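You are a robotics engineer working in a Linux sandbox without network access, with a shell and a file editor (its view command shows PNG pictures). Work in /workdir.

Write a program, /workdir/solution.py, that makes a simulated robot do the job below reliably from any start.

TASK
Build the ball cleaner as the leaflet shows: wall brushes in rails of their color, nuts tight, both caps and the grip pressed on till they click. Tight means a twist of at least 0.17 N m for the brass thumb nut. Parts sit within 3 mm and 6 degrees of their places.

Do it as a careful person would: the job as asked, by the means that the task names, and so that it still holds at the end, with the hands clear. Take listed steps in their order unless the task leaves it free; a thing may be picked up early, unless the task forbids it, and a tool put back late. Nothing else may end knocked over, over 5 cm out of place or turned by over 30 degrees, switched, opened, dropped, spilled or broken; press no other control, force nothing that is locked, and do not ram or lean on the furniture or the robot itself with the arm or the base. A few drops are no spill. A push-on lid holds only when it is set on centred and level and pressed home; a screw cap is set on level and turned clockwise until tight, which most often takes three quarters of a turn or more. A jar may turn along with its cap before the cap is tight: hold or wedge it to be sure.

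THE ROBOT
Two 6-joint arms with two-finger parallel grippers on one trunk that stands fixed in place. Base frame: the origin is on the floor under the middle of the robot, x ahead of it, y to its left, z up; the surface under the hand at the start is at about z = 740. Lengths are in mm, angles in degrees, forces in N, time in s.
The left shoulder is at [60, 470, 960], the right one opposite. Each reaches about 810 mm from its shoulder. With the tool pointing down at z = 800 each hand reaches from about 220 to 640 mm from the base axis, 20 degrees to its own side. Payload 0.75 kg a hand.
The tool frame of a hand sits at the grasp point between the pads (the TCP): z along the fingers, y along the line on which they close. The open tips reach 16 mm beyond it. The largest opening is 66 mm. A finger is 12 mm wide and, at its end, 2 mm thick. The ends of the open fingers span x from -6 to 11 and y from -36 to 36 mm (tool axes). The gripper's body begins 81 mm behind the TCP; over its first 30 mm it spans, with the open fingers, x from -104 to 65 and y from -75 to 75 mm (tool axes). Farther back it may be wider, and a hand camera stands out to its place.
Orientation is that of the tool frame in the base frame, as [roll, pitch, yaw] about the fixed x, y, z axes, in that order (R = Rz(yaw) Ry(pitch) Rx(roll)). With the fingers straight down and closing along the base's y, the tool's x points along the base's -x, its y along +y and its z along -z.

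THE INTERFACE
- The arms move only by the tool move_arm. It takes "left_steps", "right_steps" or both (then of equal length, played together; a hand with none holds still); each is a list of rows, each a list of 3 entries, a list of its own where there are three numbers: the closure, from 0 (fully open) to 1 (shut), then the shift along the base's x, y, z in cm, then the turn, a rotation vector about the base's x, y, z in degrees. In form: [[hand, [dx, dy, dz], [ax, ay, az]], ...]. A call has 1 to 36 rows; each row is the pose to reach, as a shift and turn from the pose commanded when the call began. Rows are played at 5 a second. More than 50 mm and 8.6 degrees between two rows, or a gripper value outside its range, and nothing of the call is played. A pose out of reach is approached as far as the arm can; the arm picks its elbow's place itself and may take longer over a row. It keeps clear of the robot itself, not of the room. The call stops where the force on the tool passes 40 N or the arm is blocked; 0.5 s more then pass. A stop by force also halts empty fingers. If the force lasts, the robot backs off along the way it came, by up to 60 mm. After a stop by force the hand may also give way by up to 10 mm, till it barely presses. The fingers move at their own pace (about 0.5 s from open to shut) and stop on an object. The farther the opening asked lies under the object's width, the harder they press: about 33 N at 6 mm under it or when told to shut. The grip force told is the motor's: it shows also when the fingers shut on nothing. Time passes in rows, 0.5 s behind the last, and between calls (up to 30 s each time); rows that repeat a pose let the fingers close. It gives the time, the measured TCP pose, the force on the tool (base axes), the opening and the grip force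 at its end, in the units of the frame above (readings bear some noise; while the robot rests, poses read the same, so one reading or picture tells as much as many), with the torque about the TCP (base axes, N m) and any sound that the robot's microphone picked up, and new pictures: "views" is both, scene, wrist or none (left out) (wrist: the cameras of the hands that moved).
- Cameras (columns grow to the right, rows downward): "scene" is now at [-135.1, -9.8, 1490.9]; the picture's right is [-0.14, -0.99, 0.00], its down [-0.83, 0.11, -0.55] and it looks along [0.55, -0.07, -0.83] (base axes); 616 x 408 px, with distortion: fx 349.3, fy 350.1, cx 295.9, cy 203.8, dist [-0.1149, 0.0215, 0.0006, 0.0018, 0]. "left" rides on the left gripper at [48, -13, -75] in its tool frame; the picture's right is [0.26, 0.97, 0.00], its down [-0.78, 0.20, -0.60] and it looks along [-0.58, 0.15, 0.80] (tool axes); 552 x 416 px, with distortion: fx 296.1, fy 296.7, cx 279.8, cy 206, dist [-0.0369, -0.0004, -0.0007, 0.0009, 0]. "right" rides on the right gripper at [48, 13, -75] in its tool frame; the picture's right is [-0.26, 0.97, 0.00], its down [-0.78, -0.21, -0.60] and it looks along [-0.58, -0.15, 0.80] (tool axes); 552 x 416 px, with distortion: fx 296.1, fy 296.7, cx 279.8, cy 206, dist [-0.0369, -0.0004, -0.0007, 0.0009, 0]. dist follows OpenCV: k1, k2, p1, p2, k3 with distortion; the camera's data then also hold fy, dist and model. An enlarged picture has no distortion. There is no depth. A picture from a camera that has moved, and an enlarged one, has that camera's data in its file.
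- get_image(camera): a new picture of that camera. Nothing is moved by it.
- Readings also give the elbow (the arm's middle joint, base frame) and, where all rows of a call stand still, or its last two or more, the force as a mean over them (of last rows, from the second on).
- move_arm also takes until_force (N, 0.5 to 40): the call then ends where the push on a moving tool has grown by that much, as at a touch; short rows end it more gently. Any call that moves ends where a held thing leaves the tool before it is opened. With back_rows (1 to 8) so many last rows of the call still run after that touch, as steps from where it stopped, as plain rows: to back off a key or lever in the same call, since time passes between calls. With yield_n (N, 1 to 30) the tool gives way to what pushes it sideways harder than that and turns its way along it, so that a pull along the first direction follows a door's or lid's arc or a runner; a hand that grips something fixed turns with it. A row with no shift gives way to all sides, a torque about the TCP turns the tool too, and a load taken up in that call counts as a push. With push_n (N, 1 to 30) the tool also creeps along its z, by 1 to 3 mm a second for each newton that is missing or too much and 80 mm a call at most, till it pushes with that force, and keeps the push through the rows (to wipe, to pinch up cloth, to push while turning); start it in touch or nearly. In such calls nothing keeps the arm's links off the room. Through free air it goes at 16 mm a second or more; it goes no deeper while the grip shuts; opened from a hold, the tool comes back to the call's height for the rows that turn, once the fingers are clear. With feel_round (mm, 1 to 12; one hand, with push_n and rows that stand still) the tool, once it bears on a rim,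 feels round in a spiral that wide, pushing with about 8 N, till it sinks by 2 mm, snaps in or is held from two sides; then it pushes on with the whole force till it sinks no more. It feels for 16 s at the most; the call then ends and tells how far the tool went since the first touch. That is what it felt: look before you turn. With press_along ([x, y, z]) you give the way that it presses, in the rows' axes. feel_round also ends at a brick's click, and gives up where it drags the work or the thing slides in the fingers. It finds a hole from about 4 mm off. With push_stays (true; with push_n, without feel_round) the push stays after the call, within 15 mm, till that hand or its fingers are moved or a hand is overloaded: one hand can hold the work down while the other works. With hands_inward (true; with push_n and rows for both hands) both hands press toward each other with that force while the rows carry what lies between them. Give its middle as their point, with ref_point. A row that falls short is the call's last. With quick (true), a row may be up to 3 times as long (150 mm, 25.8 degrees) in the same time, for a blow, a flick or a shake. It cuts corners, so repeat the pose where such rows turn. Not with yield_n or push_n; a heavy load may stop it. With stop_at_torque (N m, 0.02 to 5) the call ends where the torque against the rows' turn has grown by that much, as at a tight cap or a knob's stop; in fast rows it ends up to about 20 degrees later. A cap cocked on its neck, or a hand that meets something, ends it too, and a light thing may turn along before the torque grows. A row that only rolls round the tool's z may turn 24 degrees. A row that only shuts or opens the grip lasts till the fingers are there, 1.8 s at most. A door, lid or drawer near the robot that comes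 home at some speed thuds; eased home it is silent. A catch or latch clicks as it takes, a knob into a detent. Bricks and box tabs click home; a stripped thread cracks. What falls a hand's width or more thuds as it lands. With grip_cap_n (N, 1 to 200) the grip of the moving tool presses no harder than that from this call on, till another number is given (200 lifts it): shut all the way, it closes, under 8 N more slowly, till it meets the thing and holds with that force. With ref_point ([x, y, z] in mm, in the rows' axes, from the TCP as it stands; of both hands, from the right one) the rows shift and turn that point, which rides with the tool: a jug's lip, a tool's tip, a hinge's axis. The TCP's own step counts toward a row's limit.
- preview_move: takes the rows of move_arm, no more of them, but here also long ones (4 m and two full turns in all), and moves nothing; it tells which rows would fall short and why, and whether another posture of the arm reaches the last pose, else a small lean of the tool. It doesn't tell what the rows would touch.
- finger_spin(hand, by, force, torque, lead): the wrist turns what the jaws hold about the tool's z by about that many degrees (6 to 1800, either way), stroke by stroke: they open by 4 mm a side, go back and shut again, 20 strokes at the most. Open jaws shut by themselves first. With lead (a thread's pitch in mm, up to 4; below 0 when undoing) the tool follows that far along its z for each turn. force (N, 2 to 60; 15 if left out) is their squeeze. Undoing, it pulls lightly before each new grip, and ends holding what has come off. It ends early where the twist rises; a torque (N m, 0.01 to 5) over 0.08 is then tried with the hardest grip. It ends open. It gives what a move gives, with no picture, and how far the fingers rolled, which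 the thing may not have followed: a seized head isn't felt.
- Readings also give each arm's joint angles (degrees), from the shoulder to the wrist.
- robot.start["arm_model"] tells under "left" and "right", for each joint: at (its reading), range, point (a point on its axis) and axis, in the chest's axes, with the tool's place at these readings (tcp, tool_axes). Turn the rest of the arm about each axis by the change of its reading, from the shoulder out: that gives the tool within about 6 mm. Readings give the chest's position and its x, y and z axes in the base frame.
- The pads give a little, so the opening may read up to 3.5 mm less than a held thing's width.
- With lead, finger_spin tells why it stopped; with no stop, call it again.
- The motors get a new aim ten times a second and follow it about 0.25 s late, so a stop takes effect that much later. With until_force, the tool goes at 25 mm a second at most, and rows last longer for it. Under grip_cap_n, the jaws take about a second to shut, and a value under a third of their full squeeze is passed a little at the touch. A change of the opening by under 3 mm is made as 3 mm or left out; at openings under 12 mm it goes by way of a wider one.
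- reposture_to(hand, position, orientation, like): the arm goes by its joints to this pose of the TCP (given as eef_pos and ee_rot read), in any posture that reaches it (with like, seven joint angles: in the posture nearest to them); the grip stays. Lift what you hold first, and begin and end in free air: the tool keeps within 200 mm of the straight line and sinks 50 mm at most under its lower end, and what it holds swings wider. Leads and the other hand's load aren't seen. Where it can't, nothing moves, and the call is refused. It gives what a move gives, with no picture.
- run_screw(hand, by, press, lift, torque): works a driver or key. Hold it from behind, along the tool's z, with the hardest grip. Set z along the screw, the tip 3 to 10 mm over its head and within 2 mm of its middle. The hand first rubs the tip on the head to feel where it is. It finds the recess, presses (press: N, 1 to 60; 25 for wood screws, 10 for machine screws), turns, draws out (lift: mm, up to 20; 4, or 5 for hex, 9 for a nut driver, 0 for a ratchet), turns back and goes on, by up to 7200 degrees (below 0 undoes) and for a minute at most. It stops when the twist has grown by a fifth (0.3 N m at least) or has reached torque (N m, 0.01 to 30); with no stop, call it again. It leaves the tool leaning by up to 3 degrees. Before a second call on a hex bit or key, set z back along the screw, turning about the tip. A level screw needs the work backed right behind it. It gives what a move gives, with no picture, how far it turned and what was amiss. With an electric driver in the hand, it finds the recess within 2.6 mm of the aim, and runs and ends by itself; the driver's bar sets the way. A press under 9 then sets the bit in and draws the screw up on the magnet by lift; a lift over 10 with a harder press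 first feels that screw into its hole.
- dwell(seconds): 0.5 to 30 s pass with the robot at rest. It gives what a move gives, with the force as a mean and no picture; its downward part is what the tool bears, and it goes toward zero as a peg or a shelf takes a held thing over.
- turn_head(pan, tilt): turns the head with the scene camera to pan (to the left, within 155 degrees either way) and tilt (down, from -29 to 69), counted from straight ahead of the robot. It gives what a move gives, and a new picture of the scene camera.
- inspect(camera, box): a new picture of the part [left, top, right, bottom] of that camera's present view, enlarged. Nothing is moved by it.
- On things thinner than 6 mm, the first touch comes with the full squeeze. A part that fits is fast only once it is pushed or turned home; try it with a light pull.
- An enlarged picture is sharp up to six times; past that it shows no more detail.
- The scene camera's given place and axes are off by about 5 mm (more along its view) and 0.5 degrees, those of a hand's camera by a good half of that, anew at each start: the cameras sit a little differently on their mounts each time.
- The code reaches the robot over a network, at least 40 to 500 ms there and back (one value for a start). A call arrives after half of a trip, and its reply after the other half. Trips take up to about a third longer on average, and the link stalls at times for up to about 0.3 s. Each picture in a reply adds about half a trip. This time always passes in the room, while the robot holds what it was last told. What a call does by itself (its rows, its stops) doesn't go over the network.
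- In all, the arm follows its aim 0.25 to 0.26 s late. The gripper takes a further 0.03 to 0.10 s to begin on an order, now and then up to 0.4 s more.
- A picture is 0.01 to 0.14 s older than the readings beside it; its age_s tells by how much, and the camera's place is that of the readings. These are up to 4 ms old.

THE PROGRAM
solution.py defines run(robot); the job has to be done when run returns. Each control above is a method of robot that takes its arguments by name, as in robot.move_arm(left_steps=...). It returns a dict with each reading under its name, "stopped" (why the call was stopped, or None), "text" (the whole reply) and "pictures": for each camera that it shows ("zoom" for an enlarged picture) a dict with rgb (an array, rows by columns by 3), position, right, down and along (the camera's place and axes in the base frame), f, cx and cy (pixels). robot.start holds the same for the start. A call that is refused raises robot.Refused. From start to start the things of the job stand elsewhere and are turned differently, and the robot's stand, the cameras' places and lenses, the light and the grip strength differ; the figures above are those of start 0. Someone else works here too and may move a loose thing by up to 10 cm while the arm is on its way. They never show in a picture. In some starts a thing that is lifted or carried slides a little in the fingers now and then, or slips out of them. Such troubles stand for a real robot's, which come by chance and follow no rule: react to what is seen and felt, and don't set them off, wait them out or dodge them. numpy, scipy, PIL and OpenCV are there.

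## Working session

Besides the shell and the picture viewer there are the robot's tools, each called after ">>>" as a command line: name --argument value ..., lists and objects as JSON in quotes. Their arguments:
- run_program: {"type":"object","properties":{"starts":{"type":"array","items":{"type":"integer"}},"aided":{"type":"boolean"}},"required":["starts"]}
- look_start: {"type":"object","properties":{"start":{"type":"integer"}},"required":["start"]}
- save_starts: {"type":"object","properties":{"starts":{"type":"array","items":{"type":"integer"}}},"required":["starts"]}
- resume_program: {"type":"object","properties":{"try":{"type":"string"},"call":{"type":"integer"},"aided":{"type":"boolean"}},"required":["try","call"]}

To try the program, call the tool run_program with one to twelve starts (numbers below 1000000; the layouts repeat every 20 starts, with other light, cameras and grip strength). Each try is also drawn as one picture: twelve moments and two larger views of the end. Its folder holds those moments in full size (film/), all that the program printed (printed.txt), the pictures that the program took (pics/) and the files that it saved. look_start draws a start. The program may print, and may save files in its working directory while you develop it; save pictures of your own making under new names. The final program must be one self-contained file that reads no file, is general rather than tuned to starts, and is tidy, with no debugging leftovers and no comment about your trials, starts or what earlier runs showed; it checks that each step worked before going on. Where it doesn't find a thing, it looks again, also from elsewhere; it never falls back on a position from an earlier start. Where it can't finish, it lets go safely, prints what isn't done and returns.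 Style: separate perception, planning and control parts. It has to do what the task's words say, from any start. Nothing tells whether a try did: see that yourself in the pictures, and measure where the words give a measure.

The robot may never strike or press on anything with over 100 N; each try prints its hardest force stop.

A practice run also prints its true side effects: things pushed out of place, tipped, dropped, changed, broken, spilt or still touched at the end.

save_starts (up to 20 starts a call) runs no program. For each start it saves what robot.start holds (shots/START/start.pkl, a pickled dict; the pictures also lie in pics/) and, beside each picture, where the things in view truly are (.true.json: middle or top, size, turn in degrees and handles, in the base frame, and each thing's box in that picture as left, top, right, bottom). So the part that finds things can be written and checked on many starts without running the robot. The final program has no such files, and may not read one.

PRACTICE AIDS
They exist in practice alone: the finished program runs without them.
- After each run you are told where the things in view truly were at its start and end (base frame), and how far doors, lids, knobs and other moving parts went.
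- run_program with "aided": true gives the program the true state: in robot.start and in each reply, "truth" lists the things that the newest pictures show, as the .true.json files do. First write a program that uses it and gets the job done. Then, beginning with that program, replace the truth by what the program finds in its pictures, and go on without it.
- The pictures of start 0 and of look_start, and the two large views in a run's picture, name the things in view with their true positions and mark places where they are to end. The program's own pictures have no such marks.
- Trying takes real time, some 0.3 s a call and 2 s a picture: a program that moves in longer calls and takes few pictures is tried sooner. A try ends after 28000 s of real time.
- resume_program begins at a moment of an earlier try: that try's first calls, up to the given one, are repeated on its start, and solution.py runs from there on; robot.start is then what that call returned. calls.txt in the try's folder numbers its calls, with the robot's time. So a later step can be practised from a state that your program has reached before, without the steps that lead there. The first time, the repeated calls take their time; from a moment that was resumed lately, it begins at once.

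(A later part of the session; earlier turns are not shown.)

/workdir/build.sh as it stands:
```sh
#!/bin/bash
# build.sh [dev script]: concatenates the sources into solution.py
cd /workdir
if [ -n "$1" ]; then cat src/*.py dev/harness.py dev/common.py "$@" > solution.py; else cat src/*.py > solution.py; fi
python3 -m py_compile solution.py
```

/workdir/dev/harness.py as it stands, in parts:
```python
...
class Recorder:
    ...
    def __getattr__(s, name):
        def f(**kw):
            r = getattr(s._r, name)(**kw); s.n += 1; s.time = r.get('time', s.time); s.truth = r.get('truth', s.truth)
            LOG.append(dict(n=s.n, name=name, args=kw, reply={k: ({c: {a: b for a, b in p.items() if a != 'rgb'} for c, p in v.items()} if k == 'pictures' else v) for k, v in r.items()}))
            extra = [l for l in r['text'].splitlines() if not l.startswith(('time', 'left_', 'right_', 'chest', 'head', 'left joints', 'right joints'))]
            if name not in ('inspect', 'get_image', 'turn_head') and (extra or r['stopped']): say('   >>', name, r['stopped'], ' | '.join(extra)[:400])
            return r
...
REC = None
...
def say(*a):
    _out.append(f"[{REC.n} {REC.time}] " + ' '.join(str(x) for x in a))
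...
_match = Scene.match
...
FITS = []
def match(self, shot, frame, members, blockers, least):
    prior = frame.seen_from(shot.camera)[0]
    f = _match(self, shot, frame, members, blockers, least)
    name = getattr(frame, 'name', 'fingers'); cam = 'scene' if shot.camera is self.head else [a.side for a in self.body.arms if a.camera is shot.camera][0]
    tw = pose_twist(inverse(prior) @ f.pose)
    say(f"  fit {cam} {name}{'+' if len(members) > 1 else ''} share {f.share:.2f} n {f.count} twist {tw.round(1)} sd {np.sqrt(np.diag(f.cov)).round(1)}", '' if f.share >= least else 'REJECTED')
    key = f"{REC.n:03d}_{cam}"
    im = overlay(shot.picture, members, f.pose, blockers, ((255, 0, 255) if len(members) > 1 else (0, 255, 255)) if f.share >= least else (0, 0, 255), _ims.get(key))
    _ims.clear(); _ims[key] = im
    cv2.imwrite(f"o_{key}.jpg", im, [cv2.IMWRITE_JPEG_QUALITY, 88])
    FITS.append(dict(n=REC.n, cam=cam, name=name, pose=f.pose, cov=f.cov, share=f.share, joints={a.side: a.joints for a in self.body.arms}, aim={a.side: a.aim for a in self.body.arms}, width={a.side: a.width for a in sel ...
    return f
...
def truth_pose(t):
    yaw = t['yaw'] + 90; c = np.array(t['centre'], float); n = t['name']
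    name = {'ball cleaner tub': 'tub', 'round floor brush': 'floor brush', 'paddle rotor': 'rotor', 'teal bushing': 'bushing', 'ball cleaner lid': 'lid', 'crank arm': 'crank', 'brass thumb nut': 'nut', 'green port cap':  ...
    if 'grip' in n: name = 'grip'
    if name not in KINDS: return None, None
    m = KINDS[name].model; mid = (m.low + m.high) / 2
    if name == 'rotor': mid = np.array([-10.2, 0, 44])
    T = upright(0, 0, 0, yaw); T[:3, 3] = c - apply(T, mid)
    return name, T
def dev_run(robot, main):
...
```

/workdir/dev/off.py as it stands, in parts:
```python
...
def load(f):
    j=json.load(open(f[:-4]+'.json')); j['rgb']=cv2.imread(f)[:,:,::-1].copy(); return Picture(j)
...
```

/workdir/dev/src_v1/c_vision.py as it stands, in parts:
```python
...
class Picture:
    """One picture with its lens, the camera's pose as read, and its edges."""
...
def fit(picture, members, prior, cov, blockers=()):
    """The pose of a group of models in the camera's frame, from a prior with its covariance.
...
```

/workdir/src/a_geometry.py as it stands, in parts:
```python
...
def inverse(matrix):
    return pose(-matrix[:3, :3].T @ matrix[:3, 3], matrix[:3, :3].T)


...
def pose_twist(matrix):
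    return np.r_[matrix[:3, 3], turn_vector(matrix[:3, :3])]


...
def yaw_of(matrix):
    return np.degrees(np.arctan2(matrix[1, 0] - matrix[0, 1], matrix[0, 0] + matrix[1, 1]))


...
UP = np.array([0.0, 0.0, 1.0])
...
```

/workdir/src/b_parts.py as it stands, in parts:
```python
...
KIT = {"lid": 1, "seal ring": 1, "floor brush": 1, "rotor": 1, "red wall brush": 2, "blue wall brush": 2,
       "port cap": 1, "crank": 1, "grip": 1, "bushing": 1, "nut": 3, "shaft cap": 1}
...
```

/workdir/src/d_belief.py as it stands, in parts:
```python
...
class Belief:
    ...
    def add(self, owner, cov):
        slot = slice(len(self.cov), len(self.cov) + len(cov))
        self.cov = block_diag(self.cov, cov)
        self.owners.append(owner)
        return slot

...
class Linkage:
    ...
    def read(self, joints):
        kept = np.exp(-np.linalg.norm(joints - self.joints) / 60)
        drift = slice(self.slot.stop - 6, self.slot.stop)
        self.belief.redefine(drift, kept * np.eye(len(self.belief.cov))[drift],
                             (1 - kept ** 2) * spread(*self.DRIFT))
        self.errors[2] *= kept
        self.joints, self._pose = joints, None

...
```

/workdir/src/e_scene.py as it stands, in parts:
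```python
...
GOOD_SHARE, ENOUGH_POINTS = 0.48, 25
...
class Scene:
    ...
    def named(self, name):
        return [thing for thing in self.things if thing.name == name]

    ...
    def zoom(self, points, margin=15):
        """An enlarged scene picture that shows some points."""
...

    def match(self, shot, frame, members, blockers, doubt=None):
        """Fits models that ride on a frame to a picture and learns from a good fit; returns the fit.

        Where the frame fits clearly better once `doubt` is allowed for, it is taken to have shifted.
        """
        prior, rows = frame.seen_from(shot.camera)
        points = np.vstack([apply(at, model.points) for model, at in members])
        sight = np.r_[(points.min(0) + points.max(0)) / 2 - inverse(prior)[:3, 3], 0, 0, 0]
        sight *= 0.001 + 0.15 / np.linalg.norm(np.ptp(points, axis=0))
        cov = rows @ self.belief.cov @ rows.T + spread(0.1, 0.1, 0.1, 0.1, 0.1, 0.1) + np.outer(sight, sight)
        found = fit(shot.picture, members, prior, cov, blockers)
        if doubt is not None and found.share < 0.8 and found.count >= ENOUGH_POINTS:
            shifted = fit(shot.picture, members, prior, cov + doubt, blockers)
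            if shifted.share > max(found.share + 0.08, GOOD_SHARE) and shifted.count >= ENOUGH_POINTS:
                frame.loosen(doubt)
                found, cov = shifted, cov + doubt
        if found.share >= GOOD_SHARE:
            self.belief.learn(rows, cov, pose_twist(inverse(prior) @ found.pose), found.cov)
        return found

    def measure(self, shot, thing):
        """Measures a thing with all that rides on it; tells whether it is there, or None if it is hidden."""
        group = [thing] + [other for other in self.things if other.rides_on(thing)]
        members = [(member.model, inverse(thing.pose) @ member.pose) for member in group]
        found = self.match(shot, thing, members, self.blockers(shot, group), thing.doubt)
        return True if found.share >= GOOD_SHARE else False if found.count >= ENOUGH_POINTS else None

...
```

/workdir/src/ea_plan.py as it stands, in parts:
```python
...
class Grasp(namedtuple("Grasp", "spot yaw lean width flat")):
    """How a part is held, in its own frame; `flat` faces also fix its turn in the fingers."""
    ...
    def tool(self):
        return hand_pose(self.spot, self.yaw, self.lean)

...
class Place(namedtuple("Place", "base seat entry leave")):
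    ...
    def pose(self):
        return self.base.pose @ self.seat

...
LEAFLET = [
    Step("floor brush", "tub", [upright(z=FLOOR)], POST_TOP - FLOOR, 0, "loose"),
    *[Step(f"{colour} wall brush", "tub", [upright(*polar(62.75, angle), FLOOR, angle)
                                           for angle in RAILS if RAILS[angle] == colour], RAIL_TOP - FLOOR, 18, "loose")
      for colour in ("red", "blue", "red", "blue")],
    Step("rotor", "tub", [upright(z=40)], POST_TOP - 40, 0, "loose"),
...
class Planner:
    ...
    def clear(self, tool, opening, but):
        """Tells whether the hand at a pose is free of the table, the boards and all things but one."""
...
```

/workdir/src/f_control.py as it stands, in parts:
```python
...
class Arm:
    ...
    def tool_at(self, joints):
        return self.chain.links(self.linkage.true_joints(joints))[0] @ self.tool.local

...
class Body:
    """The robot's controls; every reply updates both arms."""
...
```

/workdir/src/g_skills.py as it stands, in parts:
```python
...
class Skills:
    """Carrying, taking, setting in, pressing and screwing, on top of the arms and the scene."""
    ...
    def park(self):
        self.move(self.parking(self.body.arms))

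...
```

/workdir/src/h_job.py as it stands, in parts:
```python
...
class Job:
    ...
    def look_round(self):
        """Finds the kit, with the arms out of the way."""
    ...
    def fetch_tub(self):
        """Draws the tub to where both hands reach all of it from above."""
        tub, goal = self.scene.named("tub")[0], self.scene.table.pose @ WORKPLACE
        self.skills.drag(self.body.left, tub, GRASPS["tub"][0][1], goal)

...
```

```bash
cd /workdir; sed -i 's/^WORKPLACE = .*/WORKPLACE = upright(290, -30, 0, 6)/' src/ea_plan.py; python3 - <<'EOF'
s=open('dev/harness.py').read()
s=s.replace("def match(self, shot, frame, members, blockers, least):","def match(self, shot, frame, members, blockers, doubt=None):\n    least = GOOD_SHARE; t0 = _time.process_time()")
s=s.replace("_match(self, shot, frame, members, blockers, least)","_match(self, shot, frame, members, blockers, doubt)")
s=s.replace(" sd {np.sqrt(np.diag(f.cov)).round(1)}\""," {_time.process_time() - t0:.1f}s\"")
s=s.replace("    if name == 'rotor': mid = np.array([-10.2, 0, 44])\n","    if name == 'rotor': mid = np.array([-10.2, 0, 44])\n")
s=s.replace("            if name not in ('inspect', 'get_image', 'turn_head') and (extra or r['stopped']): say('   >>', name, r['stopped'], ' | '.join(extra)[:400])",
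"            if name not in ('inspect', 'get_image', 'turn_head') and (extra or r['stopped']): say('   >>', name, r['stopped'], '||', ' | '.join(extra)[:500])")
open('dev/harness.py','w').write(s)
EOF
cat > dev/common.py <<'EOF'
_follow = Body.follow
def follow(self, ways, speed=32, free=True, **o):
    r = _follow(self, ways, speed, free, **o)
    for a, w in ways.items():
        say(f"move {a.side[0]} by {(a.tool_at(w[-1]) - a.tool_at(w[0]))[:3,3].round(1)} off {(a.tool.pose - a.tool_at(w[-1]))[:3,3].round(1)} Fz {a.force[2]} w {a.width}" + ('' if free else ' C'))
    return r
Body.follow = follow
_grip = Body.grip
def grip(self, openings, **o):
    r = _grip(self, openings, **o)
    for a in openings: say('grip', a.side, a.opening, '->', a.width, a.squeeze, a.force)
    return r
Body.grip = grip
def truths():
    out = []
    for t in REC.truth or []:
        n, T = truth_pose(t)
        if n: out.append((n, T, t))
    return out
def say_truth(scene, *names):
    T = truths(); tub = [p for n, p, _ in T if n == 'tub']
    for n, p, t in T:
        if n in names:
            q = inverse(tub[0]) @ p if tub and n != 'tub' else p
            if n == 'tub' or not tub or np.linalg.norm(q[:2, 3]) < 130: say('   TRUTH', n, q[:3, 3].round(1), round(yaw_of(q), 1), {k: v for k, v in t.items() if k not in ('name', 'centre', 'yaw', 'box', 'camera')})
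_lower = Skills.lower
def lower(self, arm, part, place, aside):
    say('  before lower', pose_twist(inverse(place.pose) @ part.pose).round(1), 'aside', np.round(aside, 1))
    h = _lower(self, arm, part, place, aside)
    say('  LOWERED', part.name, pose_twist(inverse(place.pose) @ part.pose).round(1), 'F', arm.force)
    return h
Skills.lower = lower
_take = Skills.take
def take(self, arm, part, grasp):
    say('===== TAKE', part.name, arm.side, np.round(grasp.spot), grasp.yaw, grasp.lean)
    _take(self, arm, part, grasp); say('  in hand', pose_twist(grasp.tool @ part.local).round(1))
Skills.take = take
_release = Skills.release
def release(self, arm, part, place):
    try: _release(self, arm, part, place)
    finally:
        say('  RELEASED', part.name, pose_twist(inverse(place.seat) @ part.local).round(1)); say_truth(self.scene, part.name, 'rotor' if place.base is not part.root else '')
Skills.release = release
_play = Body.play
PRESSING = []
def play(self, tracks, **o):
    r = _play(self, tracks, **o)
    if PRESSING:
        a, goal = PRESSING[0]; say('  press', pose_twist(inverse(goal) @ a.tool.pose).round(1), 'F', a.force, 'T', a.torque, 'w', a.width)
    return r
Body.play = play
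_press = Skills.press
def press(self, arm, goal):
    PRESSING.append((arm, goal))
    try: return _press(self, arm, goal)
    finally: PRESSING.clear()
Skills.press = press
def checkpoint(name, job):
    body, scene = job.body, job.scene; ov = scene.overview; owners = scene.belief.owners
    snap = dict(n=REC.n + OFFSET, cov=scene.belief.cov, white=scene.white, overview={k: v for k, v in vars(ov).items() if k in ('focal', 'centre', 'dist', 'read', 'size')},
        owners=[dict(kind=type(o).__name__, name=getattr(o, 'name', None), local=getattr(o, 'local', None), parent=owners.index(o.parent) if getattr(o, 'parent', None) else None, errors=getattr(o, 'errors', None),
                     extra={k: (tuple(v) if k == 'grasp' and v is not None else v) for k, v in vars(o).items() if k not in ('belief', 'parent', 'local', 'slot', 'name', 'model', 'period', 'chain', 'joints', 'errors', '_pose')}) for o in owners],
        arms=[dict(aim=a.aim, opening=a.opening, chain=dict(vars(a.chain))) for a in body.arms])
    pickle.dump(snap, open(f'ck_{snap["n"]:03d}_{name.replace(" ", "_")}.pkl', 'wb'))
    say('CHECKPOINT', name, 'call', snap['n'])
OFFSET = 0
def restore(robot, path):
    global OFFSET
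    snap = pickle.load(open(path, 'rb')); OFFSET = snap['n']
    st0 = pickle.load(open('/workdir/shots/0/start.pkl', 'rb'))
    robot.start = {**st0, **{k: v for k, v in robot.start.items() if k != 'pictures'}}
    job = Job(robot); body, scene = job.body, job.scene; belief = scene.belief
    for o in snap['owners'][len(belief.owners):]: scene.add(o['name'], None, np.eye(4), np.eye(6))
    for a, d in zip(body.arms, snap['arms']): vars(a.chain).update(d['chain']); a.read(robot.start); a.aim, a.opening = d['aim'], d['opening']
    for o, d in zip(belief.owners, snap['owners']):
        if d['kind'] == 'Linkage': o.errors = d['errors']; o._pose = None
        else:
            o.local = d['local']; o.parent = belief.owners[d['parent']] if d['parent'] is not None else None; vars(o).update(d['extra'])
            if getattr(o, 'grasp', None) is not None: o.grasp = Grasp(*o.grasp)
    belief.cov = snap['cov']; scene.white = snap['white']; scene.overview = Picture.__new__(Picture); vars(scene.overview).update(snap['overview'])
    return job
def layout(robot):
    d = [np.abs(np.array(pickle.load(open(f'/workdir/shots/{i}/start.pkl', 'rb'))['left_eef_pos']) - robot.start['left_eef_pos']).sum() for i in range(20)]
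    return int(np.argmin(d))
def steps(*names):
    return [next(s for s in LEAFLET if s.part == n) for n in names]
def finish(job):
    job.skills.park(); tub = job.scene.named('tub')[0]; job.scene.measure(job.scene.zoom(np.vstack([tub.corners, tub.corners + 50 * UP])), tub); say_truth(job.scene, *KIT)
def run(robot): dev_run(robot, main)
EOF
cat > dev/x4.py <<'EOF'
def main(robot):
    k = layout(robot); job = Job(robot); say('layout', k)
    job.look_round(); job.fetch_tub(); tub = job.scene.named('tub')[0]; say('tub', tub.pose[:3, 3], yaw_of(tub.pose)); say_truth(job.scene, 'tub')
    checkpoint('drag', job)
    walls = ['red wall brush', 'blue wall brush'] * 2
    todo = {0: ['seal ring', 'lid', 'near', 'port cap'], 1: ['floor brush', 'rotor', 'seal ring', 'lid', 'bushing', 'crank'], 2: ['floor brush', 'rotor', 'crank', 'shaft cap', 'grip'], 3: walls,
            4: ['seal ring', 'lid', 'nut'], 5: ['seal ring', 'lid', 'port cap', 'near'], 6: walls, 7: ['floor brush', 'rotor', 'crank', 'grip', 'shaft cap']}[k]
    for name in todo:
        if name == 'near': job.fit(min(job.scene.named('nut'), key=lambda p: p.pose[0, 3]), steps('nut')[0])
        else: job.do(steps(name)[0])
        checkpoint(name, job)
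    finish(job)
EOF
./build.sh dev/x4.py; python3 - <<'EOF'
import pickle,numpy as np
print([pickle.load(open(f'/workdir/shots/{i}/start.pkl','rb'))['left_eef_pos'] for i in range(8)])
import json; print(open('/workdir/shots/0/pics/000_scene.true.json').read()[:600])
EOF
```

```text
[[386.1, 157.7, 969.8], [339.5, 98.3, 1042.4], [376.7, 180.0, 1001.3], [381.9, 169.2, 969.8], [383.3, 164.8, 969.8], [274.1, 93.8, 1074.6], [338.4, 102.2, 1013.7], [274.3, 93.0, 1060.5]]
{"time_s": 0.0, "things": [{"name": "ball cleaner tub", "centre": [515.0, 11.0, 791.0], "size": [190.0, 194.0, 103.0], "yaw": -94.0, "tilt": 0, "foot_top_z": [740.0, 843.0], "box": [217, 115, 291, 193]}, {"name": "round floor brush", "centre": [605.0, 362.0, 761.0], "size": [94.0, 94.0, 24.0], "yaw": -90.0, "tilt": 0, "foot_top_z": [749.0, 773.0], "box": [118, 138, 151, 165]}, {"name": "red wall brush", "centre": [460.0, 185.0, 779.0], "size": [40.0, 16.0, 60.0], "yaw": -90.0, "tilt": 0, "foot_top_z": [749.0, 809.0], "box": [179, 167, 199, 185]}, {"name": "red wall brush", "centre": [600.0, 18
```

>>> run_program --starts '[0,1,2,3,4,5,6,7]' --aided true

```text
start 0: the program ran to its end; ended at 199 s after 119 calls; force stops 1, the hardest at 43 N; side effects: none; picture: runs/010_start0/film.png
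truly, at the start (base frame, mm): ball cleaner tub middle [515.0, 11.0, 791.0], turned -94.0 degrees; round floor brush middle [605.0, 362.0, 761.0], turned -90.0 degrees; red wall brush middle [460.0, 185.0, 779.0], turned -90.0 degrees; red wall brush middle [600.0, 185.0, 779.0], turned -90.0 degrees; blue wall brush middle [530.0, 185.0, 779.0], turned -90.0 degrees; blue wall brush middle [670.0, 185.0, 779.0], turned -90.0 degrees; paddle rotor middle [473.0, 291.0, 793.0], turned -30.0 degrees; seal ring middle [615.0, 362.0, 763.0], turned -90.0 degrees; teal bushing middle [472.0, 405.0, 758.0], turned -90.0 degrees; ball cleaner lid middle [615.0, -342.0, 769.0], turned -90.0 degrees; crank arm middle [465.0, -275.0, 767.0], turned -90.0 degrees; brass thumb nut middle [675.0, -155.0, 757.0], turned -90.0 degrees; brass thumb nut middle [610.0, -155.0, 757.0], turned -90.0 degrees; brass thumb nut middle [545.0, -155.0, 757.0], turned -90.0 degrees; green port cap middle [472.0, -168.0, 755.0], turned -90.0 degrees; black shaft cap middle [530.0, -218.0, 757.0], turned -90.0 degrees
truly, at the end (base frame, mm): ball cleaner tub middle [328.0, -24.0, 791.0], turned -79.0 degrees; round floor brush middle [605.0, 362.0, 761.0], turned -90.0 degrees; red wall brush middle [460.0, 185.0, 779.0], turned -90.0 degrees; red wall brush middle [600.0, 185.0, 779.0], turned -90.0 degrees; blue wall brush middle [530.0, 185.0, 779.0], turned -90.0 degrees; blue wall brush middle [670.0, 185.0, 779.0], turned -90.0 degrees; paddle rotor middle [473.0, 291.0, 793.0], turned -30.0 degrees; seal ring middle [336.0, -23.0, 820.0], turned -79.0 degrees; teal bushing middle [472.0, 405.0, 758.0], turned -90.0 degrees; ball cleaner lid middle [336.0, -22.0, 831.0], turned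 -79.0 degrees; crank arm middle [465.0, -275.0, 767.0], turned -90.0 degrees; brass thumb nut middle [675.0, -155.0, 757.0], turned -90.0 degrees; brass thumb nut middle [610.0, -155.0, 757.0], turned -90.0 degrees; brass thumb nut middle [369.0, -180.0, 748.0], turned -89.0 degrees; green port cap middle [281.0, -33.0, 839.0], turned -62.0 degrees; black shaft cap middle [530.0, -218.0, 757.0], turned -90.0 degrees
no click from the port cap

start 1: the program ran to its end; ended at 37 s after 13 calls; force stops 0; side effects: none; picture: runs/010_start1/film.png
truly, at the start (base frame, mm): ball cleaner tub middle [493.0, 20.0, 791.0], turned -96.0 degrees; round floor brush middle [605.0, 362.0, 761.0], turned -90.0 degrees; red wall brush middle [460.0, 185.0, 779.0], turned -90.0 degrees; red wall brush middle [600.0, 185.0, 779.0], turned -90.0 degrees; blue wall brush middle [530.0, 185.0, 779.0], turned -90.0 degrees; blue wall brush middle [670.0, 185.0, 779.0], turned -90.0 degrees; paddle rotor middle [473.0, 291.0, 793.0], turned -30.0 degrees; seal ring middle [615.0, 362.0, 763.0], turned -90.0 degrees; teal bushing middle [472.0, 405.0, 758.0], turned -90.0 degrees; ball cleaner lid middle [615.0, -342.0, 769.0], turned -90.0 degrees; crank arm middle [465.0, -275.0, 767.0], turned -90.0 degrees; brass thumb nut middle [675.0, -155.0, 757.0], turned -90.0 degrees; brass thumb nut middle [610.0, -155.0, 757.0], turned -90.0 degrees; brass thumb nut middle [545.0, -155.0, 757.0], turned -90.0 degrees; green port cap middle [472.0, -168.0, 755.0], turned -90.0 degrees; black shaft cap middle [530.0, -218.0, 757.0], turned -90.0 degrees
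truly, at the end (base frame, mm): ball cleaner tub middle [493.0, 20.0, 791.0], turned -96.0 degrees; round floor brush middle [605.0, 362.0, 761.0], turned -90.0 degrees; red wall brush middle [460.0, 185.0, 779.0], turned -90.0 degrees; red wall brush middle [600.0, 185.0, 779.0], turned -90.0 degrees; blue wall brush middle [530.0, 185.0, 779.0], turned -90.0 degrees; blue wall brush middle [670.0, 185.0, 779.0], turned -90.0 degrees; paddle rotor middle [473.0, 291.0, 793.0], turned -30.0 degrees; seal ring middle [615.0, 362.0, 763.0], turned -90.0 degrees; teal bushing middle [472.0, 405.0, 758.0], turned -90.0 degrees; ball cleaner lid middle [615.0, -342.0, 769.0], turned -90.0 degrees; crank arm middle [465.0, -275.0, 767.0], turned -90.0 degrees; brass thumb nut middle [675.0, -155.0, 757.0], turned -90.0 degrees; brass thumb nut middle [610.0, -155.0, 757.0], turned -90.0 degrees; brass thumb nut middle [545.0, -155.0, 757.0], turned -90.0 degrees; green port cap middle [472.0, -168.0, 755.0], turned -90.0 degrees; black shaft cap middle [530.0, -218.0, 757.0], turned -90.0 degrees
Traceback (most recent call last):
  File "solution.py", line 1753, in dev_run
    try: main(REC)
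         ~~~~^^^^^
  File "solution.py", line 1850, in main
    job.look_round(); job.fetch_tub(); tub = job.scene.named('tub')[0]; say('tub', tub.pose[:3, 3], yaw_of(tub.pose)); say_truth(job.scene, 'tub')
    ~~~~~~~~~~~~~~^^
  File "solution.py", line 1649, in look_round
    raise Halt("cannot find: " + ", ".join(missing))
<run_path>.Halt: cannot find: lid, port cap, crank, grip, nut, shaft cap

start 2: the program ran to its end; ended at 221 s after 152 calls; force stops 2, the hardest at 41 N; side effects: none; picture: runs/010_start2/film.png
truly, at the start (base frame, mm): ball cleaner tub middle [500.0, -2.0, 791.0], turned -90.0 degrees; round floor brush middle [589.0, 373.0, 761.0], turned -89.0 degrees; red wall brush middle [448.0, 192.0, 779.0], turned -89.0 degrees; red wall brush middle [588.0, 196.0, 779.0], turned -89.0 degrees; blue wall brush middle [518.0, 194.0, 779.0], turned -89.0 degrees; blue wall brush middle [658.0, 198.0, 779.0], turned -89.0 degrees; paddle rotor middle [459.0, 299.0, 793.0], turned -29.0 degrees; seal ring middle [599.0, 373.0, 763.0], turned -89.0 degrees; teal bushing middle [455.0, 412.0, 758.0], turned -89.0 degrees; ball cleaner lid middle [615.0, -342.0, 769.0], turned -90.0 degrees; crank arm middle [465.0, -275.0, 767.0], turned -90.0 degrees; brass thumb nut middle [675.0, -155.0, 757.0], turned -90.0 degrees; brass thumb nut middle [610.0, -155.0, 757.0], turned -90.0 degrees; brass thumb nut middle [545.0, -155.0, 757.0], turned -90.0 degrees; green port cap middle [472.0, -168.0, 755.0], turned -90.0 degrees; black shaft cap middle [530.0, -218.0, 757.0], turned -90.0 degrees
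truly, at the end (base frame, mm): ball cleaner tub middle [330.0, -12.0, 791.0], turned -81.0 degrees; round floor brush middle [328.0, -13.0, 768.0], turned -140.0 degrees; red wall brush middle [448.0, 193.0, 779.0], turned -89.0 degrees; red wall brush middle [588.0, 196.0, 779.0], turned -89.0 degrees; blue wall brush middle [518.0, 195.0, 779.0], turned -89.0 degrees; blue wall brush middle [658.0, 198.0, 779.0], turned -89.0 degrees; paddle rotor middle [317.0, -14.0, 824.0], turned -92.0 degrees; seal ring middle [599.0, 373.0, 763.0], turned -89.0 degrees; teal bushing middle [454.0, 413.0, 758.0], turned -89.0 degrees; ball cleaner lid middle [615.0, -342.0, 769.0], turned -90.0 degrees; crank arm middle [324.0, -47.0, 864.0], turned -92.0 degrees; brass thumb nut middle [675.0, -155.0, 757.0], turned -90.0 degrees; brass thumb nut middle [610.0, -155.0, 757.0], turned -90.0 degrees; brass thumb nut middle [545.0, -155.0, 757.0], turned -90.0 degrees; green port cap middle [472.0, -168.0, 755.0], turned -90.0 degrees; black shaft cap middle [326.0, -17.0, 870.0], turned -52.0 degrees
no click from the shaft cap
no click from the grip

start 3: the program ran to its end; ended at 223 s after 153 calls; force stops 0; side effects: none; picture: runs/010_start3/film.png
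truly, at the start (base frame, mm): ball cleaner tub middle [478.0, 12.0, 791.0], turned -92.0 degrees; round floor brush middle [602.0, 363.0, 761.0], turned -90.0 degrees; red wall brush middle [458.0, 186.0, 779.0], turned -90.0 degrees; red wall brush middle [598.0, 186.0, 779.0], turned -90.0 degrees; blue wall brush middle [528.0, 186.0, 779.0], turned -90.0 degrees; blue wall brush middle [668.0, 186.0, 779.0], turned -90.0 degrees; paddle rotor middle [471.0, 292.0, 793.0], turned -30.0 degrees; seal ring middle [613.0, 363.0, 763.0], turned -90.0 degrees; teal bushing middle [469.0, 406.0, 758.0], turned -90.0 degrees; ball cleaner lid middle [615.0, -342.0, 769.0], turned -90.0 degrees; crank arm middle [465.0, -275.0, 767.0], turned -90.0 degrees; brass thumb nut middle [675.0, -155.0, 757.0], turned -90.0 degrees; brass thumb nut middle [610.0, -155.0, 757.0], turned -90.0 degrees; brass thumb nut middle [545.0, -155.0, 757.0], turned -90.0 degrees; green port cap middle [472.0, -168.0, 755.0], turned -90.0 degrees; black shaft cap middle [530.0, -218.0, 757.0], turned -90.0 degrees
truly, at the end (base frame, mm): ball cleaner tub middle [335.0, -17.0, 791.0], turned -82.0 degrees; round floor brush middle [602.0, 363.0, 761.0], turned -90.0 degrees; red wall brush middle [288.0, 18.0, 786.0], turned 53.0 degrees; red wall brush middle [379.0, -52.0, 786.0], turned -127.0 degrees; blue wall brush middle [368.0, 28.0, 786.0], turned -37.0 degrees; blue wall brush middle [298.0, -63.0, 786.0], turned 143.0 degrees; paddle rotor middle [470.0, 292.0, 793.0], turned -30.0 degrees; seal ring middle [612.0, 363.0, 763.0], turned -90.0 degrees; teal bushing middle [469.0, 406.0, 758.0], turned -90.0 degrees; ball cleaner lid middle [615.0, -342.0, 769.0], turned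 -90.0 degrees; crank arm middle [465.0, -275.0, 767.0], turned -90.0 degrees; brass thumb nut middle [675.0, -155.0, 757.0], turned -90.0 degrees; brass thumb nut middle [610.0, -155.0, 757.0], turned -90.0 degrees; brass thumb nut middle [545.0, -155.0, 757.0], turned -90.0 degrees; green port cap middle [472.0, -168.0, 755.0], turned -90.0 degrees; black shaft cap middle [530.0, -218.0, 757.0], turned -90.0 degrees

start 4: the program ran to its end; ended at 178 s after 114 calls; force stops 0; side effects: bw nut is still touched; picture: runs/010_start4/film.png
truly, at the start (base frame, mm): ball cleaner tub middle [488.0, -1.0, 791.0], turned -93.0 degrees; round floor brush middle [598.0, 347.0, 761.0], turned -91.0 degrees; red wall brush middle [451.0, 172.0, 779.0], turned -91.0 degrees; red wall brush middle [591.0, 170.0, 779.0], turned -91.0 degrees; blue wall brush middle [521.0, 171.0, 779.0], turned -91.0 degrees; blue wall brush middle [661.0, 170.0, 779.0], turned -91.0 degrees; paddle rotor middle [465.0, 278.0, 793.0], turned -31.0 degrees; seal ring middle [608.0, 347.0, 763.0], turned -91.0 degrees; teal bushing middle [465.0, 392.0, 758.0], turned -91.0 degrees; ball cleaner lid middle [615.0, -342.0, 769.0], turned -90.0 degrees; crank arm middle [465.0, -274.0, 767.0], turned -90.0 degrees; brass thumb nut middle [675.0, -155.0, 757.0], turned -90.0 degrees; brass thumb nut middle [610.0, -155.0, 757.0], turned -90.0 degrees; brass thumb nut middle [545.0, -155.0, 757.0], turned -90.0 degrees; green port cap middle [472.0, -168.0, 755.0], turned -90.0 degrees; black shaft cap middle [530.0, -218.0, 757.0], turned -90.0 degrees
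truly, at the end (base frame, mm): ball cleaner tub middle [345.0, 2.0, 791.0], turned -80.0 degrees; round floor brush middle [598.0, 347.0, 761.0], turned -91.0 degrees; red wall brush middle [451.0, 172.0, 779.0], turned -91.0 degrees; red wall brush middle [591.0, 170.0, 779.0], turned -91.0 degrees; blue wall brush middle [521.0, 171.0, 779.0], turned -91.0 degrees; blue wall brush middle [661.0, 170.0, 779.0], turned -91.0 degrees; paddle rotor middle [465.0, 278.0, 793.0], turned -31.0 degrees; seal ring middle [353.0, 3.0, 820.0], turned -80.0 degrees; teal bushing middle [465.0, 392.0, 758.0], turned -91.0 degrees; ball cleaner lid middle [353.0, 4.0, 831.0], turned -80.0 degrees; crank arm middle [463.0, -275.0, 767.0], turned -90.0 degrees; brass thumb nut middle [402.0, -233.0, 751.0], turned -72.0 degrees; brass thumb nut middle [608.0, -156.0, 757.0], turned -90.0 degrees; brass thumb nut middle [543.0, -156.0, 757.0], turned -90.0 degrees; green port cap middle [470.0, -169.0, 755.0], turned -90.0 degrees; black shaft cap middle [528.0, -219.0, 757.0], turned -90.0 degrees
e 1571, in insert
    height = min(self.lower(arm, part, place, aside), place.entry + 3)
                 ~~~~~~~~~~^^^^^^^^^^^^^^^^^^^^^^^^^
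  File "solution.py", line 1787, in lower
    h = _lower(self, arm, part, place, aside)
  File "solution.py", line 1557, in lower
    self.move({arm: arm.line(place.tool_for(part, height, aside))}, 5, free=False)
                    ~~~~~~~~^^^^^^^^^^^^^^^^^^^^^^^^^^^^^^^^^^^^^
  File "solution.py", line 1317, in line
    raise Halt(f"the {self.side} arm cannot reach {goal[:3, 3].round()}")
<run_path>.Halt: the right arm cannot reach [ 397. -242.  754.]

start 5: the program ran to its end; ended at 170 s after 125 calls; force stops 1, the hardest at 40 N; side effects: none; picture: runs/010_start5/film.png
truly, at the start (base frame, mm): ball cleaner tub middle [509.0, -1.0, 791.0], turned -93.0 degrees; round floor brush middle [605.0, 362.0, 761.0], turned -90.0 degrees; red wall brush middle [460.0, 185.0, 779.0], turned -90.0 degrees; red wall brush middle [600.0, 185.0, 779.0], turned -90.0 degrees; blue wall brush middle [530.0, 185.0, 779.0], turned -90.0 degrees; blue wall brush middle [670.0, 185.0, 779.0], turned -90.0 degrees; paddle rotor middle [473.0, 291.0, 793.0], turned -30.0 degrees; seal ring middle [615.0, 362.0, 763.0], turned -90.0 degrees; teal bushing middle [472.0, 405.0, 758.0], turned -90.0 degrees; ball cleaner lid middle [615.0, -342.0, 769.0], turned -90.0 degrees; crank arm middle [465.0, -275.0, 767.0], turned -90.0 degrees; brass thumb nut middle [675.0, -155.0, 757.0], turned -90.0 degrees; brass thumb nut middle [610.0, -155.0, 757.0], turned -90.0 degrees; brass thumb nut middle [545.0, -155.0, 757.0], turned -90.0 degrees; green port cap middle [472.0, -168.0, 755.0], turned -90.0 degrees; black shaft cap middle [530.0, -218.0, 757.0], turned -90.0 degrees
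truly, at the end (base frame, mm): ball cleaner tub middle [307.0, -20.0, 791.0], turned -81.0 degrees; round floor brush middle [605.0, 362.0, 761.0], turned -90.0 degrees; red wall brush middle [460.0, 185.0, 779.0], turned -90.0 degrees; red wall brush middle [600.0, 185.0, 779.0], turned -90.0 degrees; blue wall brush middle [530.0, 185.0, 779.0], turned -90.0 degrees; blue wall brush middle [670.0, 185.0, 779.0], turned -90.0 degrees; paddle rotor middle [473.0, 291.0, 793.0], turned -30.0 degrees; seal ring middle [314.0, -19.0, 820.0], turned -81.0 degrees; teal bushing middle [472.0, 405.0, 758.0], turned -90.0 degrees; ball cleaner lid middle [315.0, -19.0, 831.0], turned -82.0 degrees; crank arm middle [464.0, -275.0, 767.0], turned -90.0 degrees; brass thumb nut middle [674.0, -155.0, 757.0], turned -90.0 degrees; brass thumb nut middle [609.0, -155.0, 757.0], turned -90.0 degrees; brass thumb nut middle [399.0, -237.0, 748.0], turned 169.0 degrees; green port cap middle [260.0, -27.0, 840.0], turned -66.0 degrees; black shaft cap middle [529.0, -218.0, 757.0], turned -90.0 degrees
no click from the port cap

start 6: the program ran to its end; ended at 220 s after 152 calls; force stops 0; side effects: none; picture: runs/010_start6/film.png
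truly, at the start (base frame, mm): ball cleaner tub middle [519.0, 9.0, 791.0], turned -90.0 degrees; round floor brush middle [605.0, 362.0, 761.0], turned -90.0 degrees; red wall brush middle [460.0, 185.0, 779.0], turned -90.0 degrees; red wall brush middle [600.0, 185.0, 779.0], turned -90.0 degrees; blue wall brush middle [530.0, 185.0, 779.0], turned -90.0 degrees; blue wall brush middle [670.0, 185.0, 779.0], turned -90.0 degrees; paddle rotor middle [473.0, 291.0, 793.0], turned -30.0 degrees; seal ring middle [615.0, 362.0, 763.0], turned -90.0 degrees; teal bushing middle [472.0, 405.0, 758.0], turned -90.0 degrees; ball cleaner lid middle [615.0, -342.0, 769.0], turned -90.0 degrees; crank arm middle [465.0, -275.0, 767.0], turned -90.0 degrees; brass thumb nut middle [675.0, -155.0, 757.0], turned -90.0 degrees; brass thumb nut middle [610.0, -155.0, 757.0], turned -90.0 degrees; brass thumb nut middle [545.0, -155.0, 757.0], turned -90.0 degrees; green port cap middle [472.0, -168.0, 755.0], turned -90.0 degrees; black shaft cap middle [530.0, -218.0, 757.0], turned -90.0 degrees
truly, at the end (base frame, mm): ball cleaner tub middle [316.0, -12.0, 791.0], turned -82.0 degrees; round floor brush middle [604.0, 363.0, 761.0], turned -90.0 degrees; red wall brush middle [268.0, 23.0, 786.0], turned 53.0 degrees; red wall brush middle [360.0, -47.0, 786.0], turned -127.0 degrees; blue wall brush middle [349.0, 34.0, 786.0], turned -37.0 degrees; blue wall brush middle [279.0, -58.0, 786.0], turned 143.0 degrees; paddle rotor middle [471.0, 293.0, 793.0], turned -30.0 degrees; seal ring middle [614.0, 363.0, 763.0], turned -90.0 degrees; teal bushing middle [471.0, 407.0, 758.0], turned -90.0 degrees; ball cleaner lid middle [615.0, -342.0, 769.0], turned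 -90.0 degrees; crank arm middle [465.0, -275.0, 767.0], turned -90.0 degrees; brass thumb nut middle [675.0, -155.0, 757.0], turned -90.0 degrees; brass thumb nut middle [610.0, -155.0, 757.0], turned -90.0 degrees; brass thumb nut middle [545.0, -155.0, 757.0], turned -90.0 degrees; green port cap middle [472.0, -168.0, 755.0], turned -90.0 degrees; black shaft cap middle [530.0, -218.0, 757.0], turned -90.0 degrees

start 7: the program ran to its end; ended at 199 s after 126 calls; force stops 0; side effects: bw grip is still touched; picture: runs/010_start7/film.png
truly, at the start (base frame, mm): ball cleaner tub middle [519.0, 3.0, 791.0], turned -82.0 degrees; round floor brush middle [605.0, 362.0, 761.0], turned -90.0 degrees; red wall brush middle [460.0, 185.0, 779.0], turned -90.0 degrees; red wall brush middle [600.0, 185.0, 779.0], turned -90.0 degrees; blue wall brush middle [530.0, 185.0, 779.0], turned -90.0 degrees; blue wall brush middle [670.0, 185.0, 779.0], turned -90.0 degrees; paddle rotor middle [473.0, 291.0, 793.0], turned -30.0 degrees; seal ring middle [615.0, 362.0, 763.0], turned -90.0 degrees; teal bushing middle [472.0, 405.0, 758.0], turned -90.0 degrees; ball cleaner lid middle [615.0, -342.0, 769.0], turned -90.0 degrees; crank arm middle [465.0, -275.0, 767.0], turned -90.0 degrees; brass thumb nut middle [675.0, -155.0, 757.0], turned -90.0 degrees; brass thumb nut middle [610.0, -155.0, 757.0], turned -90.0 degrees; brass thumb nut middle [545.0, -155.0, 757.0], turned -90.0 degrees; green port cap middle [472.0, -168.0, 755.0], turned -90.0 degrees; black shaft cap middle [530.0, -218.0, 757.0], turned -90.0 degrees
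truly, at the end (base frame, mm): ball cleaner tub middle [297.0, -19.0, 791.0], turned -78.0 degrees; round floor brush middle [295.0, -20.0, 768.0], turned -137.0 degrees; red wall brush middle [460.0, 185.0, 779.0], turned -90.0 degrees; red wall brush middle [600.0, 185.0, 779.0], turned -90.0 degrees; blue wall brush middle [530.0, 185.0, 779.0], turned -90.0 degrees; blue wall brush middle [670.0, 185.0, 779.0], turned -90.0 degrees; paddle rotor middle [285.0, -23.0, 825.0], turned -83.0 degrees; seal ring middle [615.0, 362.0, 763.0], turned -90.0 degrees; teal bushing middle [472.0, 405.0, 758.0], turned -90.0 degrees; ball cleaner lid middle [615.0, -342.0, 769.0], turned -90.0 degrees; crank arm middle [300.0, -55.0, 862.0], turned -82.0 degrees; brass thumb nut middle [675.0, -155.0, 757.0], turned -90.0 degrees; brass thumb nut middle [610.0, -155.0, 757.0], turned -90.0 degrees; brass thumb nut middle [545.0, -155.0, 757.0], turned -90.0 degrees; green port cap middle [472.0, -168.0, 755.0], turned -90.0 degrees; black shaft cap middle [530.0, -218.0, 757.0], turned -90.0 degrees
 ~~~~^^^^^
  File "solution.py", line 1857, in main
    else: job.do(steps(name)[0])
          ~~~~~~^^^^^^^^^^^^^^^^
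  File "solution.py", line 1684, in do
    if self.fit(part, step):
       ~~~~~~~~^^^^^^^^^^^^
  File "solution.py", line 1668, in fit
    self.skills.insert(arm, part, place)
    ~~~~~~~~~~~~~~~~~~^^^^^^^^^^^^^^^^^^
  File "solution.py", line 1569, in insert
    self.look(arm, place.base, part)
    ~~~~~~~~~^^^^^^^^^^^^^^^^^^^^^^^
  File "solution.py", line 1524, in look
    raise Mishap(f"the {thing.name} is not where it was")
<run_path>.Mishap: the grip is not where it was
```

```bash
cd /workdir; cut -c1-200 runs/010_start0/say.txt | awk '/fit left tub/&&!a{a=1} a' | grep -v "^$" | awk '/TAKE seal/{s=1} /TAKE nut/{s=0} !s || /LOWER|RELEASED|TRUTH|in hand|before/' | head -120
```

```text
[7 29.0]   fit left tub share 0.63 n 434 twist [  9.9 -10.8   3.3  -1.   -1.2   0.9] 0.2s 
[8 31.2] move l by [  9.8  -6.9 -19.8] off [1.9 2.1 0.9] Fz 0.9 w 27.0
[9 32.5] move l by [-1.9 -2.1 -0.9] off [ 0.4 -1.2 -0. ] Fz 2.0 w 27.0
[10 32.5]   fit left tub share 0.62 n 425 twist [ 0.1 -0.3 -0.9  0.  -0.1  0. ] 0.1s 
[11 34.8] move l by [ -0.5   0.8 -26.8] off [0.1 0.5 1.6] Fz 2.5 w 27.0
[12 36.4] grip left 0 -> 8.7 33.3 [-1.3  0.6  6.1]
[13 40.9] move l by [-216.4  -57.3   -1. ] off [39.8 11.3  1.4] Fz -2.0 w 8.7 C
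[14 42.7]    >> move_arm None || left hand out of reach, approached as far as the arm can: row 5 (row 5: the arm would meet the robot's body; short by 6.0 mm and 1.0 degrees)
[15 43.9]    >> move_arm None || left hand out of reach, approached as far as the arm can: row 2 (row 2: the arm would meet the robot's body; short by 5.0 mm and 0.0 degrees)
[16 45.2]    >> move_arm None || left hand out of reach, approached as far as the arm can: row 2 (row 2: the arm would meet the robot's body; short by 5.0 mm and 0.0 degrees)
[18 48.4] grip left 27 -> 27.9 3.3 [-8.9  6.5 -1.5]
[19 50.2] move l by [ 0. -0. 40.] off [44.8  9.6 -1. ] Fz -4.2 w 27.0
[20 50.2]   fit left tub share 0.65 n 516 twist [ 8.5  0.8 -1.3 -0.2 -0.   2.6] 0.2s 
[20 50.2] tub [317.75 -20.23 739.01] 10.94118105424665
[20 50.2]    TRUTH tub [326.  -24.4 739.5] 11.0 {'size': [190.0, 194.0, 103.0], 'tilt': 0, 'foot_top_z': [740.0, 843.0]}
[20 50.2] CHECKPOINT drag call 20
[30 65.5]   in hand [-4.4  0.3 -5.9  3.1  2.9 -3.6]
[39 80.3]   before lower [-1.1  1.2 25.7  0.2  0.4  0.3] aside [0 0]
[42 85.0]   LOWERED seal ring [-0.  -0.7  3.9 -0.4 -0.1 -0.2] F [ 0.  -0.9  2.4]
[45 88.5]   RELEASED seal ring [-0.4 -0.3  0.3  0.4  0.7 -0.3]
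[45 88.5]    TRUTH seal ring [ 0.  -0.5 78. ] 0.0 {'size': [188.0, 178.0, 5.0], 'tilt': 0, 'foot_top_z': [818.0, 823.0]}
[54 102.1]   in hand [ 0.9  0.4  2.5 -0.4  0.3 -0.3]
[64 117.3]   before lower [ 0.8  0.3 20.3  0.2 -0.   0.1] aside [0 0]
[67 122.0]   LOWERED lid [ 0.4  0.5  0.  -0.1  0.   0.1] F [-1.4 -3.3  7. ]
[70 125.3]   RELEASED lid [ 0.2  0.8 -0.3  0.1  0.3 -0.3]
[70 125.3]    TRUTH lid [ 0.2  0.4 83. ] 0.0 {'size': [188.0, 178.0, 17.0], 'tilt': 0, 'foot_top_z': [823.0, 840.0]}
[70 125.3] ===== TAKE nut right [ 0  0 11] 220 10
[71 129.8] move r by [ 265.9 -120.6  -60.6] off [ 2.3 -1.6  2.1] Fz 1.7 w 43.3
[72 129.8]   fit right board+ share 0.80 n 172 twist [ 1.7 -1.8  1.6  0.1  0.  -0.3] 0.1s 
[72 129.8]   fit right nut share 0.83 n 56 twist [-0.4 -0.3 -0.8  0.1 -0.2 -0. ] 0.0s 
[73 132.2] move r by [ -3.5   4.3 -25.7] off [-2.3  2.2 -1.3] Fz 2.3 w 43.3
[74 133.4] move r by [ 2.3 -2.2  1.3] off [ 2.  -1.8  0.1] Fz -3.6 w 43.3
[75 134.6] move r by [-2.   1.8 -0.1] off [-1.5  0.9 -0.4] Fz -3.3 w 43.3
[76 134.6]   fit right board+ share 0.78 n 166 twist [ 0.3  0.1  0.3  0.2  0.  -0. ] 0.1s 
[76 134.6]   fit right nut share 0.75 n 56 twist [-0.1 -0.2 -0.3 -0.   0.   0. ] 0.0s 
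[77 136.7] move r by [  1.2  -0.8 -17.7] off [-0.6 -0.4  0.2] Fz 2.8 w 43.3
[78 138.3] grip right 0 -> 23.8 33.2 [-1.1  0.6  1.7]
[79 140.0] move r by [-0. -0. 28.] off [-0.1  0.  -2.9] Fz -4.8 w 23.8
[80 140.0]   fit right nut share 0.90 n 47 twist [-0.7 -0.4  0.4  0.6 -1.5 -0.1] 0.1s 
[80 140.0]   in hand [-0.1 -0.1  0.2  0.8 -1.6 -0.1]
[81 144.2] move r by [-179.9  -29.6  -12.5] off [0.5 1.6 3.1] Fz 2.1 w 23.8
[82 144.2]   fit right nut share 0.91 n 48 twist [-0.   0.1 -0.1  0.1 -0.1 -0. ] 0.1s 
[83 146.4] move r by [ -0.3  -1.5 -18.3] off [-1.4 -0.9 -1.3] Fz 1.0 w 23.8
[84 147.6] move r by [1.4 0.9 1.3] off [1.7 1.1 1.3] Fz -1.4 w 23.8
[85 147.6]   fit right nut share 0.87 n 47 twist [ 0.   0.1  0.   0.  -0.1  0. ] 0.1s 
[86 149.5] move r by [-1.7 -1.  -5.3] off [-0.1 -0.7 -1. ] Fz 1.3 w 23.8
[87 150.8] move r by [0.1 0.7 1. ] off [-0.7  0.5  1.1] Fz -4.7 w 23.8
[88 152.0] move r by [ 0.7 -0.5 -1.1] off [-0.1 -0.8 -0.7] Fz 1.5 w 23.8
[88 152.0]   before lower [ 0.1  0.8  2.3  0.1  0.  -0.2] aside [0 0]
[89 153.5] move r by [ 0.1  0.8 -6.3] off [2.5 1.9 4.5] Fz 10.8 w 23.8 C
[89 153.5]   LOWERED nut [-2.6 -2.   0.5 -0.3  0.3  0.2] F [-6.5 -6.8 10.8]
[90 154.9] grip right 33 -> 32.7 0.1 [-0.3 -0.4  2.2]
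[91 156.7] move r by [ 0. -0. 31.] off [0.7 1.4 0.4] Fz -3.9 w 32.7
[92 156.7]   fit right nut share 0.82 n 56 twist [-1.8 -2.1 -0.9  0.5 -0.5  0.1] 0.1s 
[92 156.7]   RELEASED nut [-0.2 -0.3 -0.7  0.6 -0.6 -0. ]
[92 156.7] CHECKPOINT near call 92
[92 156.7] ===== TAKE port cap right [0 0 9] 220 0
[93 160.3] move r by [106.6  14.1  18.1] off [ 1.9 -1.8  1.2] Fz 3.2 w 65.7
[94 160.3]   fit right board+ share 0.69 n 345 twist [ 0.9  1.8  2.1  0.3 -0.1  0.2] 0.1s 
[94 160.3]   fit right port cap share 0.74 n 44 twist [ 0.6 -0.   1.4 -0.1 -0.   0. ] 0.0s 
[95 162.7] move r by [ -3.4   0.  -23.8] off [-1.8  1.1 -0.6] Fz 3.0 w 65.7
[96 163.9] move r by [ 1.8 -1.1  0.5] off [-0.4 -0.4 -0.6] Fz 1.5 w 65.7
[97 163.9]   fit right board+ share 0.68 n 325 twist [ 0.9  0.6 -0.1  0.3 -0.2 -0. ] 0.1s 
[97 163.9]   fit right port cap share 0.72 n 47 twist [ 0.2 -0.2  0.3 -0.  -0.  -0. ] 0.0s 
[98 166.0] move r by [ -0.5   0.2 -15.6] off [ 0.6 -0.2  0.6] Fz 3.5 w 65.7
[99 167.6] grip right 0 -> 56.4 32.5 [-1.6 -0.8  2.9]
[100 169.3] move r by [-0. -0. 28.] off [-1.1  0.  -2.2] Fz -3.3 w 56.4
[101 169.3]   fit right port cap share 0.61 n 34 twist [-0.6  0.2 -1.1 -4.3  5.8  0.3] 0.1s 
[101 169.3]   in hand [ 0.1  0.5 -1.4 -4.3  5.6  0.9]
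[102 173.1] move r by [-193.2  136.3   89. ] off [1.1 1.5 2.2] Fz 2.2 w 56.4
[103 173.1]   fit right tub+ share 0.60 n 115 twist [ 3.7 -0.1 -1.1 -0.1 -0.   0.5] 0.1s 
[103 173.1]   fit right port cap share 0.78 n 45 twist [ 0.4 -0.2  1.3  4.9 -5.  -0.2] 0.0s 
[103 173.1]   fit right lid share 0.68 n 173 twist [-0.  -0.2 -0.2  0.2 -0.1 -0.1] 0.1s 
[104 175.5] move r by [  1.8  -3.3 -19.7] off [-0.9  0.3  0.2] Fz -1.7 w 56.4
[105 175.5]   fit right tub+ share 0.67 n 98 twist [-0.1 -1.2 -0.9 -0.4  0.   0.1] 0.1s 
[105 175.5]   fit right port cap share 0.72 n 45 twist [ 0.1 -0.1  0.  -0.1 -0.1  0.5] 0.0s 
[105 175.5]   fit right lid share 0.71 n 161 twist [ 0.1  0.1 -0.  -0.  -0.   0. ] 0.1s 
[106 177.5] move r by [ 0.5 -0.6 -5. ] off [1.1 0.4 1. ] Fz 2.1 w 56.4
[107 178.8] move r by [-1.1 -0.4 -0.9] off [ 0.4 -1.3 -0.5] Fz 2.8 w 56.4
[108 180.0] move r by [-0.4  1.4  0.5] off [-0.8  1.2 -0.8] Fz -0.3 w 56.4
[108 180.0]   before lower [ 0.  -1.6 13.2 -0.4  0.1  0. ] aside [0 0]
[109 181.7] move r by [  0.8  -1.2 -10. ] off [-0.3 -1.1  1.3] Fz 3.4 w 56.4 C
[110 182.9] move r by [ 0.3  1.1 -1.5] off [-0.1 -1.   1.4] Fz 2.8 w 56.4 C
[110 182.9]   LOWERED port cap [ 0.6  0.9  4.4  0.1  0.1 -0. ] F [-3.6 -6.8  2.8]
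[111 184.7]    >> move_arm None || heard: snap
[111 184.7]   press [ 0.9 -0.3 -2.2  0.1 -0.1  0.2] F [ 2.7  3.1 25.3] T [-0.07  0.11  0.  ] w 56.6
[112 186.6]   press [ 1.5 -0.7  3.7  0.   0.3 -0.2] F [ 1.  -1.3 35.5] T [ 0.16 -0.26  0.11] w 55.3
[113 187.9]    >> move_arm stopped in row 3 (right hand): the force on the tool passed its limit at 43 N (the readings are from after the stop); the commanded pose is now the measured one || stops so 
[113 187.9]   press [ 1.2 -0.   4.2 -0.   0.3 -0.3] F [1.  4.1 0.6] T [-0.14 -0.28 -0.06] w 55.3
[114 189.7]    >> move_arm None || stops so far: 1, the hardest at 43 N
[114 189.7]   press [ 1.2 -0.6  4.1  0.3  0.3 -0.4] F [-0.2 -0.6  1.7] T [0.14 0.3  0.13] w 55.3
[115 191.3]    >> move_arm None || stops so far: 1, the hardest at 43 N
[115 191.3] grip right 66.0 -> 65.9 0.0 [ 0.  -1.  -0.5]
[116 192.9]    >> move_arm None || stops so far: 1, the hardest at 43 N
[116 192.9] move r by [ 0.  0. 29.] off [ 1.3 -0.4 -0.8] Fz -3.7 w 65.9
[117 192.9]   fit right tub+ share 0.58 n 134 twist [ 0.1 -0.8  0.1 -0.   0.   0.1] 0.1s 
[117 192.9]   fit right port cap share 0.66 n 47 twist [0.  0.1 3.1 0.8 0.9 0. ] 0.0s 
[117 192.9]   RELEASED port cap [-0.   0.1  2.9  0.8  0.8 -0. ]
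[117 192.9]    TRUTH port cap [-45.9   0.1  93. ] 17.0 {'size': [58.0, 58.0, 13.0], 'tilt': 0, 'foot_top_z': [832.0, 845.0]}
[117 192.9] CHECKPOINT port cap call 117
[118 198.7]    >> move_arm None || stops so far: 1, the hardest at 43 N
[118 198.7] move r by [  56.7 -510.2   97.2] off [0.  0.7 3.5] Fz 0.0 w 65.9
[119 198.7]   fit scene tub+ share 0.60 n 395 twist [-2.6  0.3  3.   0.1  0.   0.2] 0.1s 
[119 198.7]    TRUTH seal ring [ 0.  -0.5 78. ] 0.0 {'size': [188.0, 178.0, 5.0], 'tilt': 0, 'foot_top_z': [818.0, 823.0]}
[119 198.7]    TRUTH lid [ 0.2  0.4 83. ] 0.0 {'size': [188.0, 178.0, 17.0], 'tilt': 0, 'foot_top_z': [823.0, 840.0]}
[119 198.7]    TRUTH port cap [-45.9   0.1  93. ] 17.0 {'size': [58.0, 58.0, 13.0], 'tilt': 0, 'foot_top_z': [832.0, 845.0]}
```

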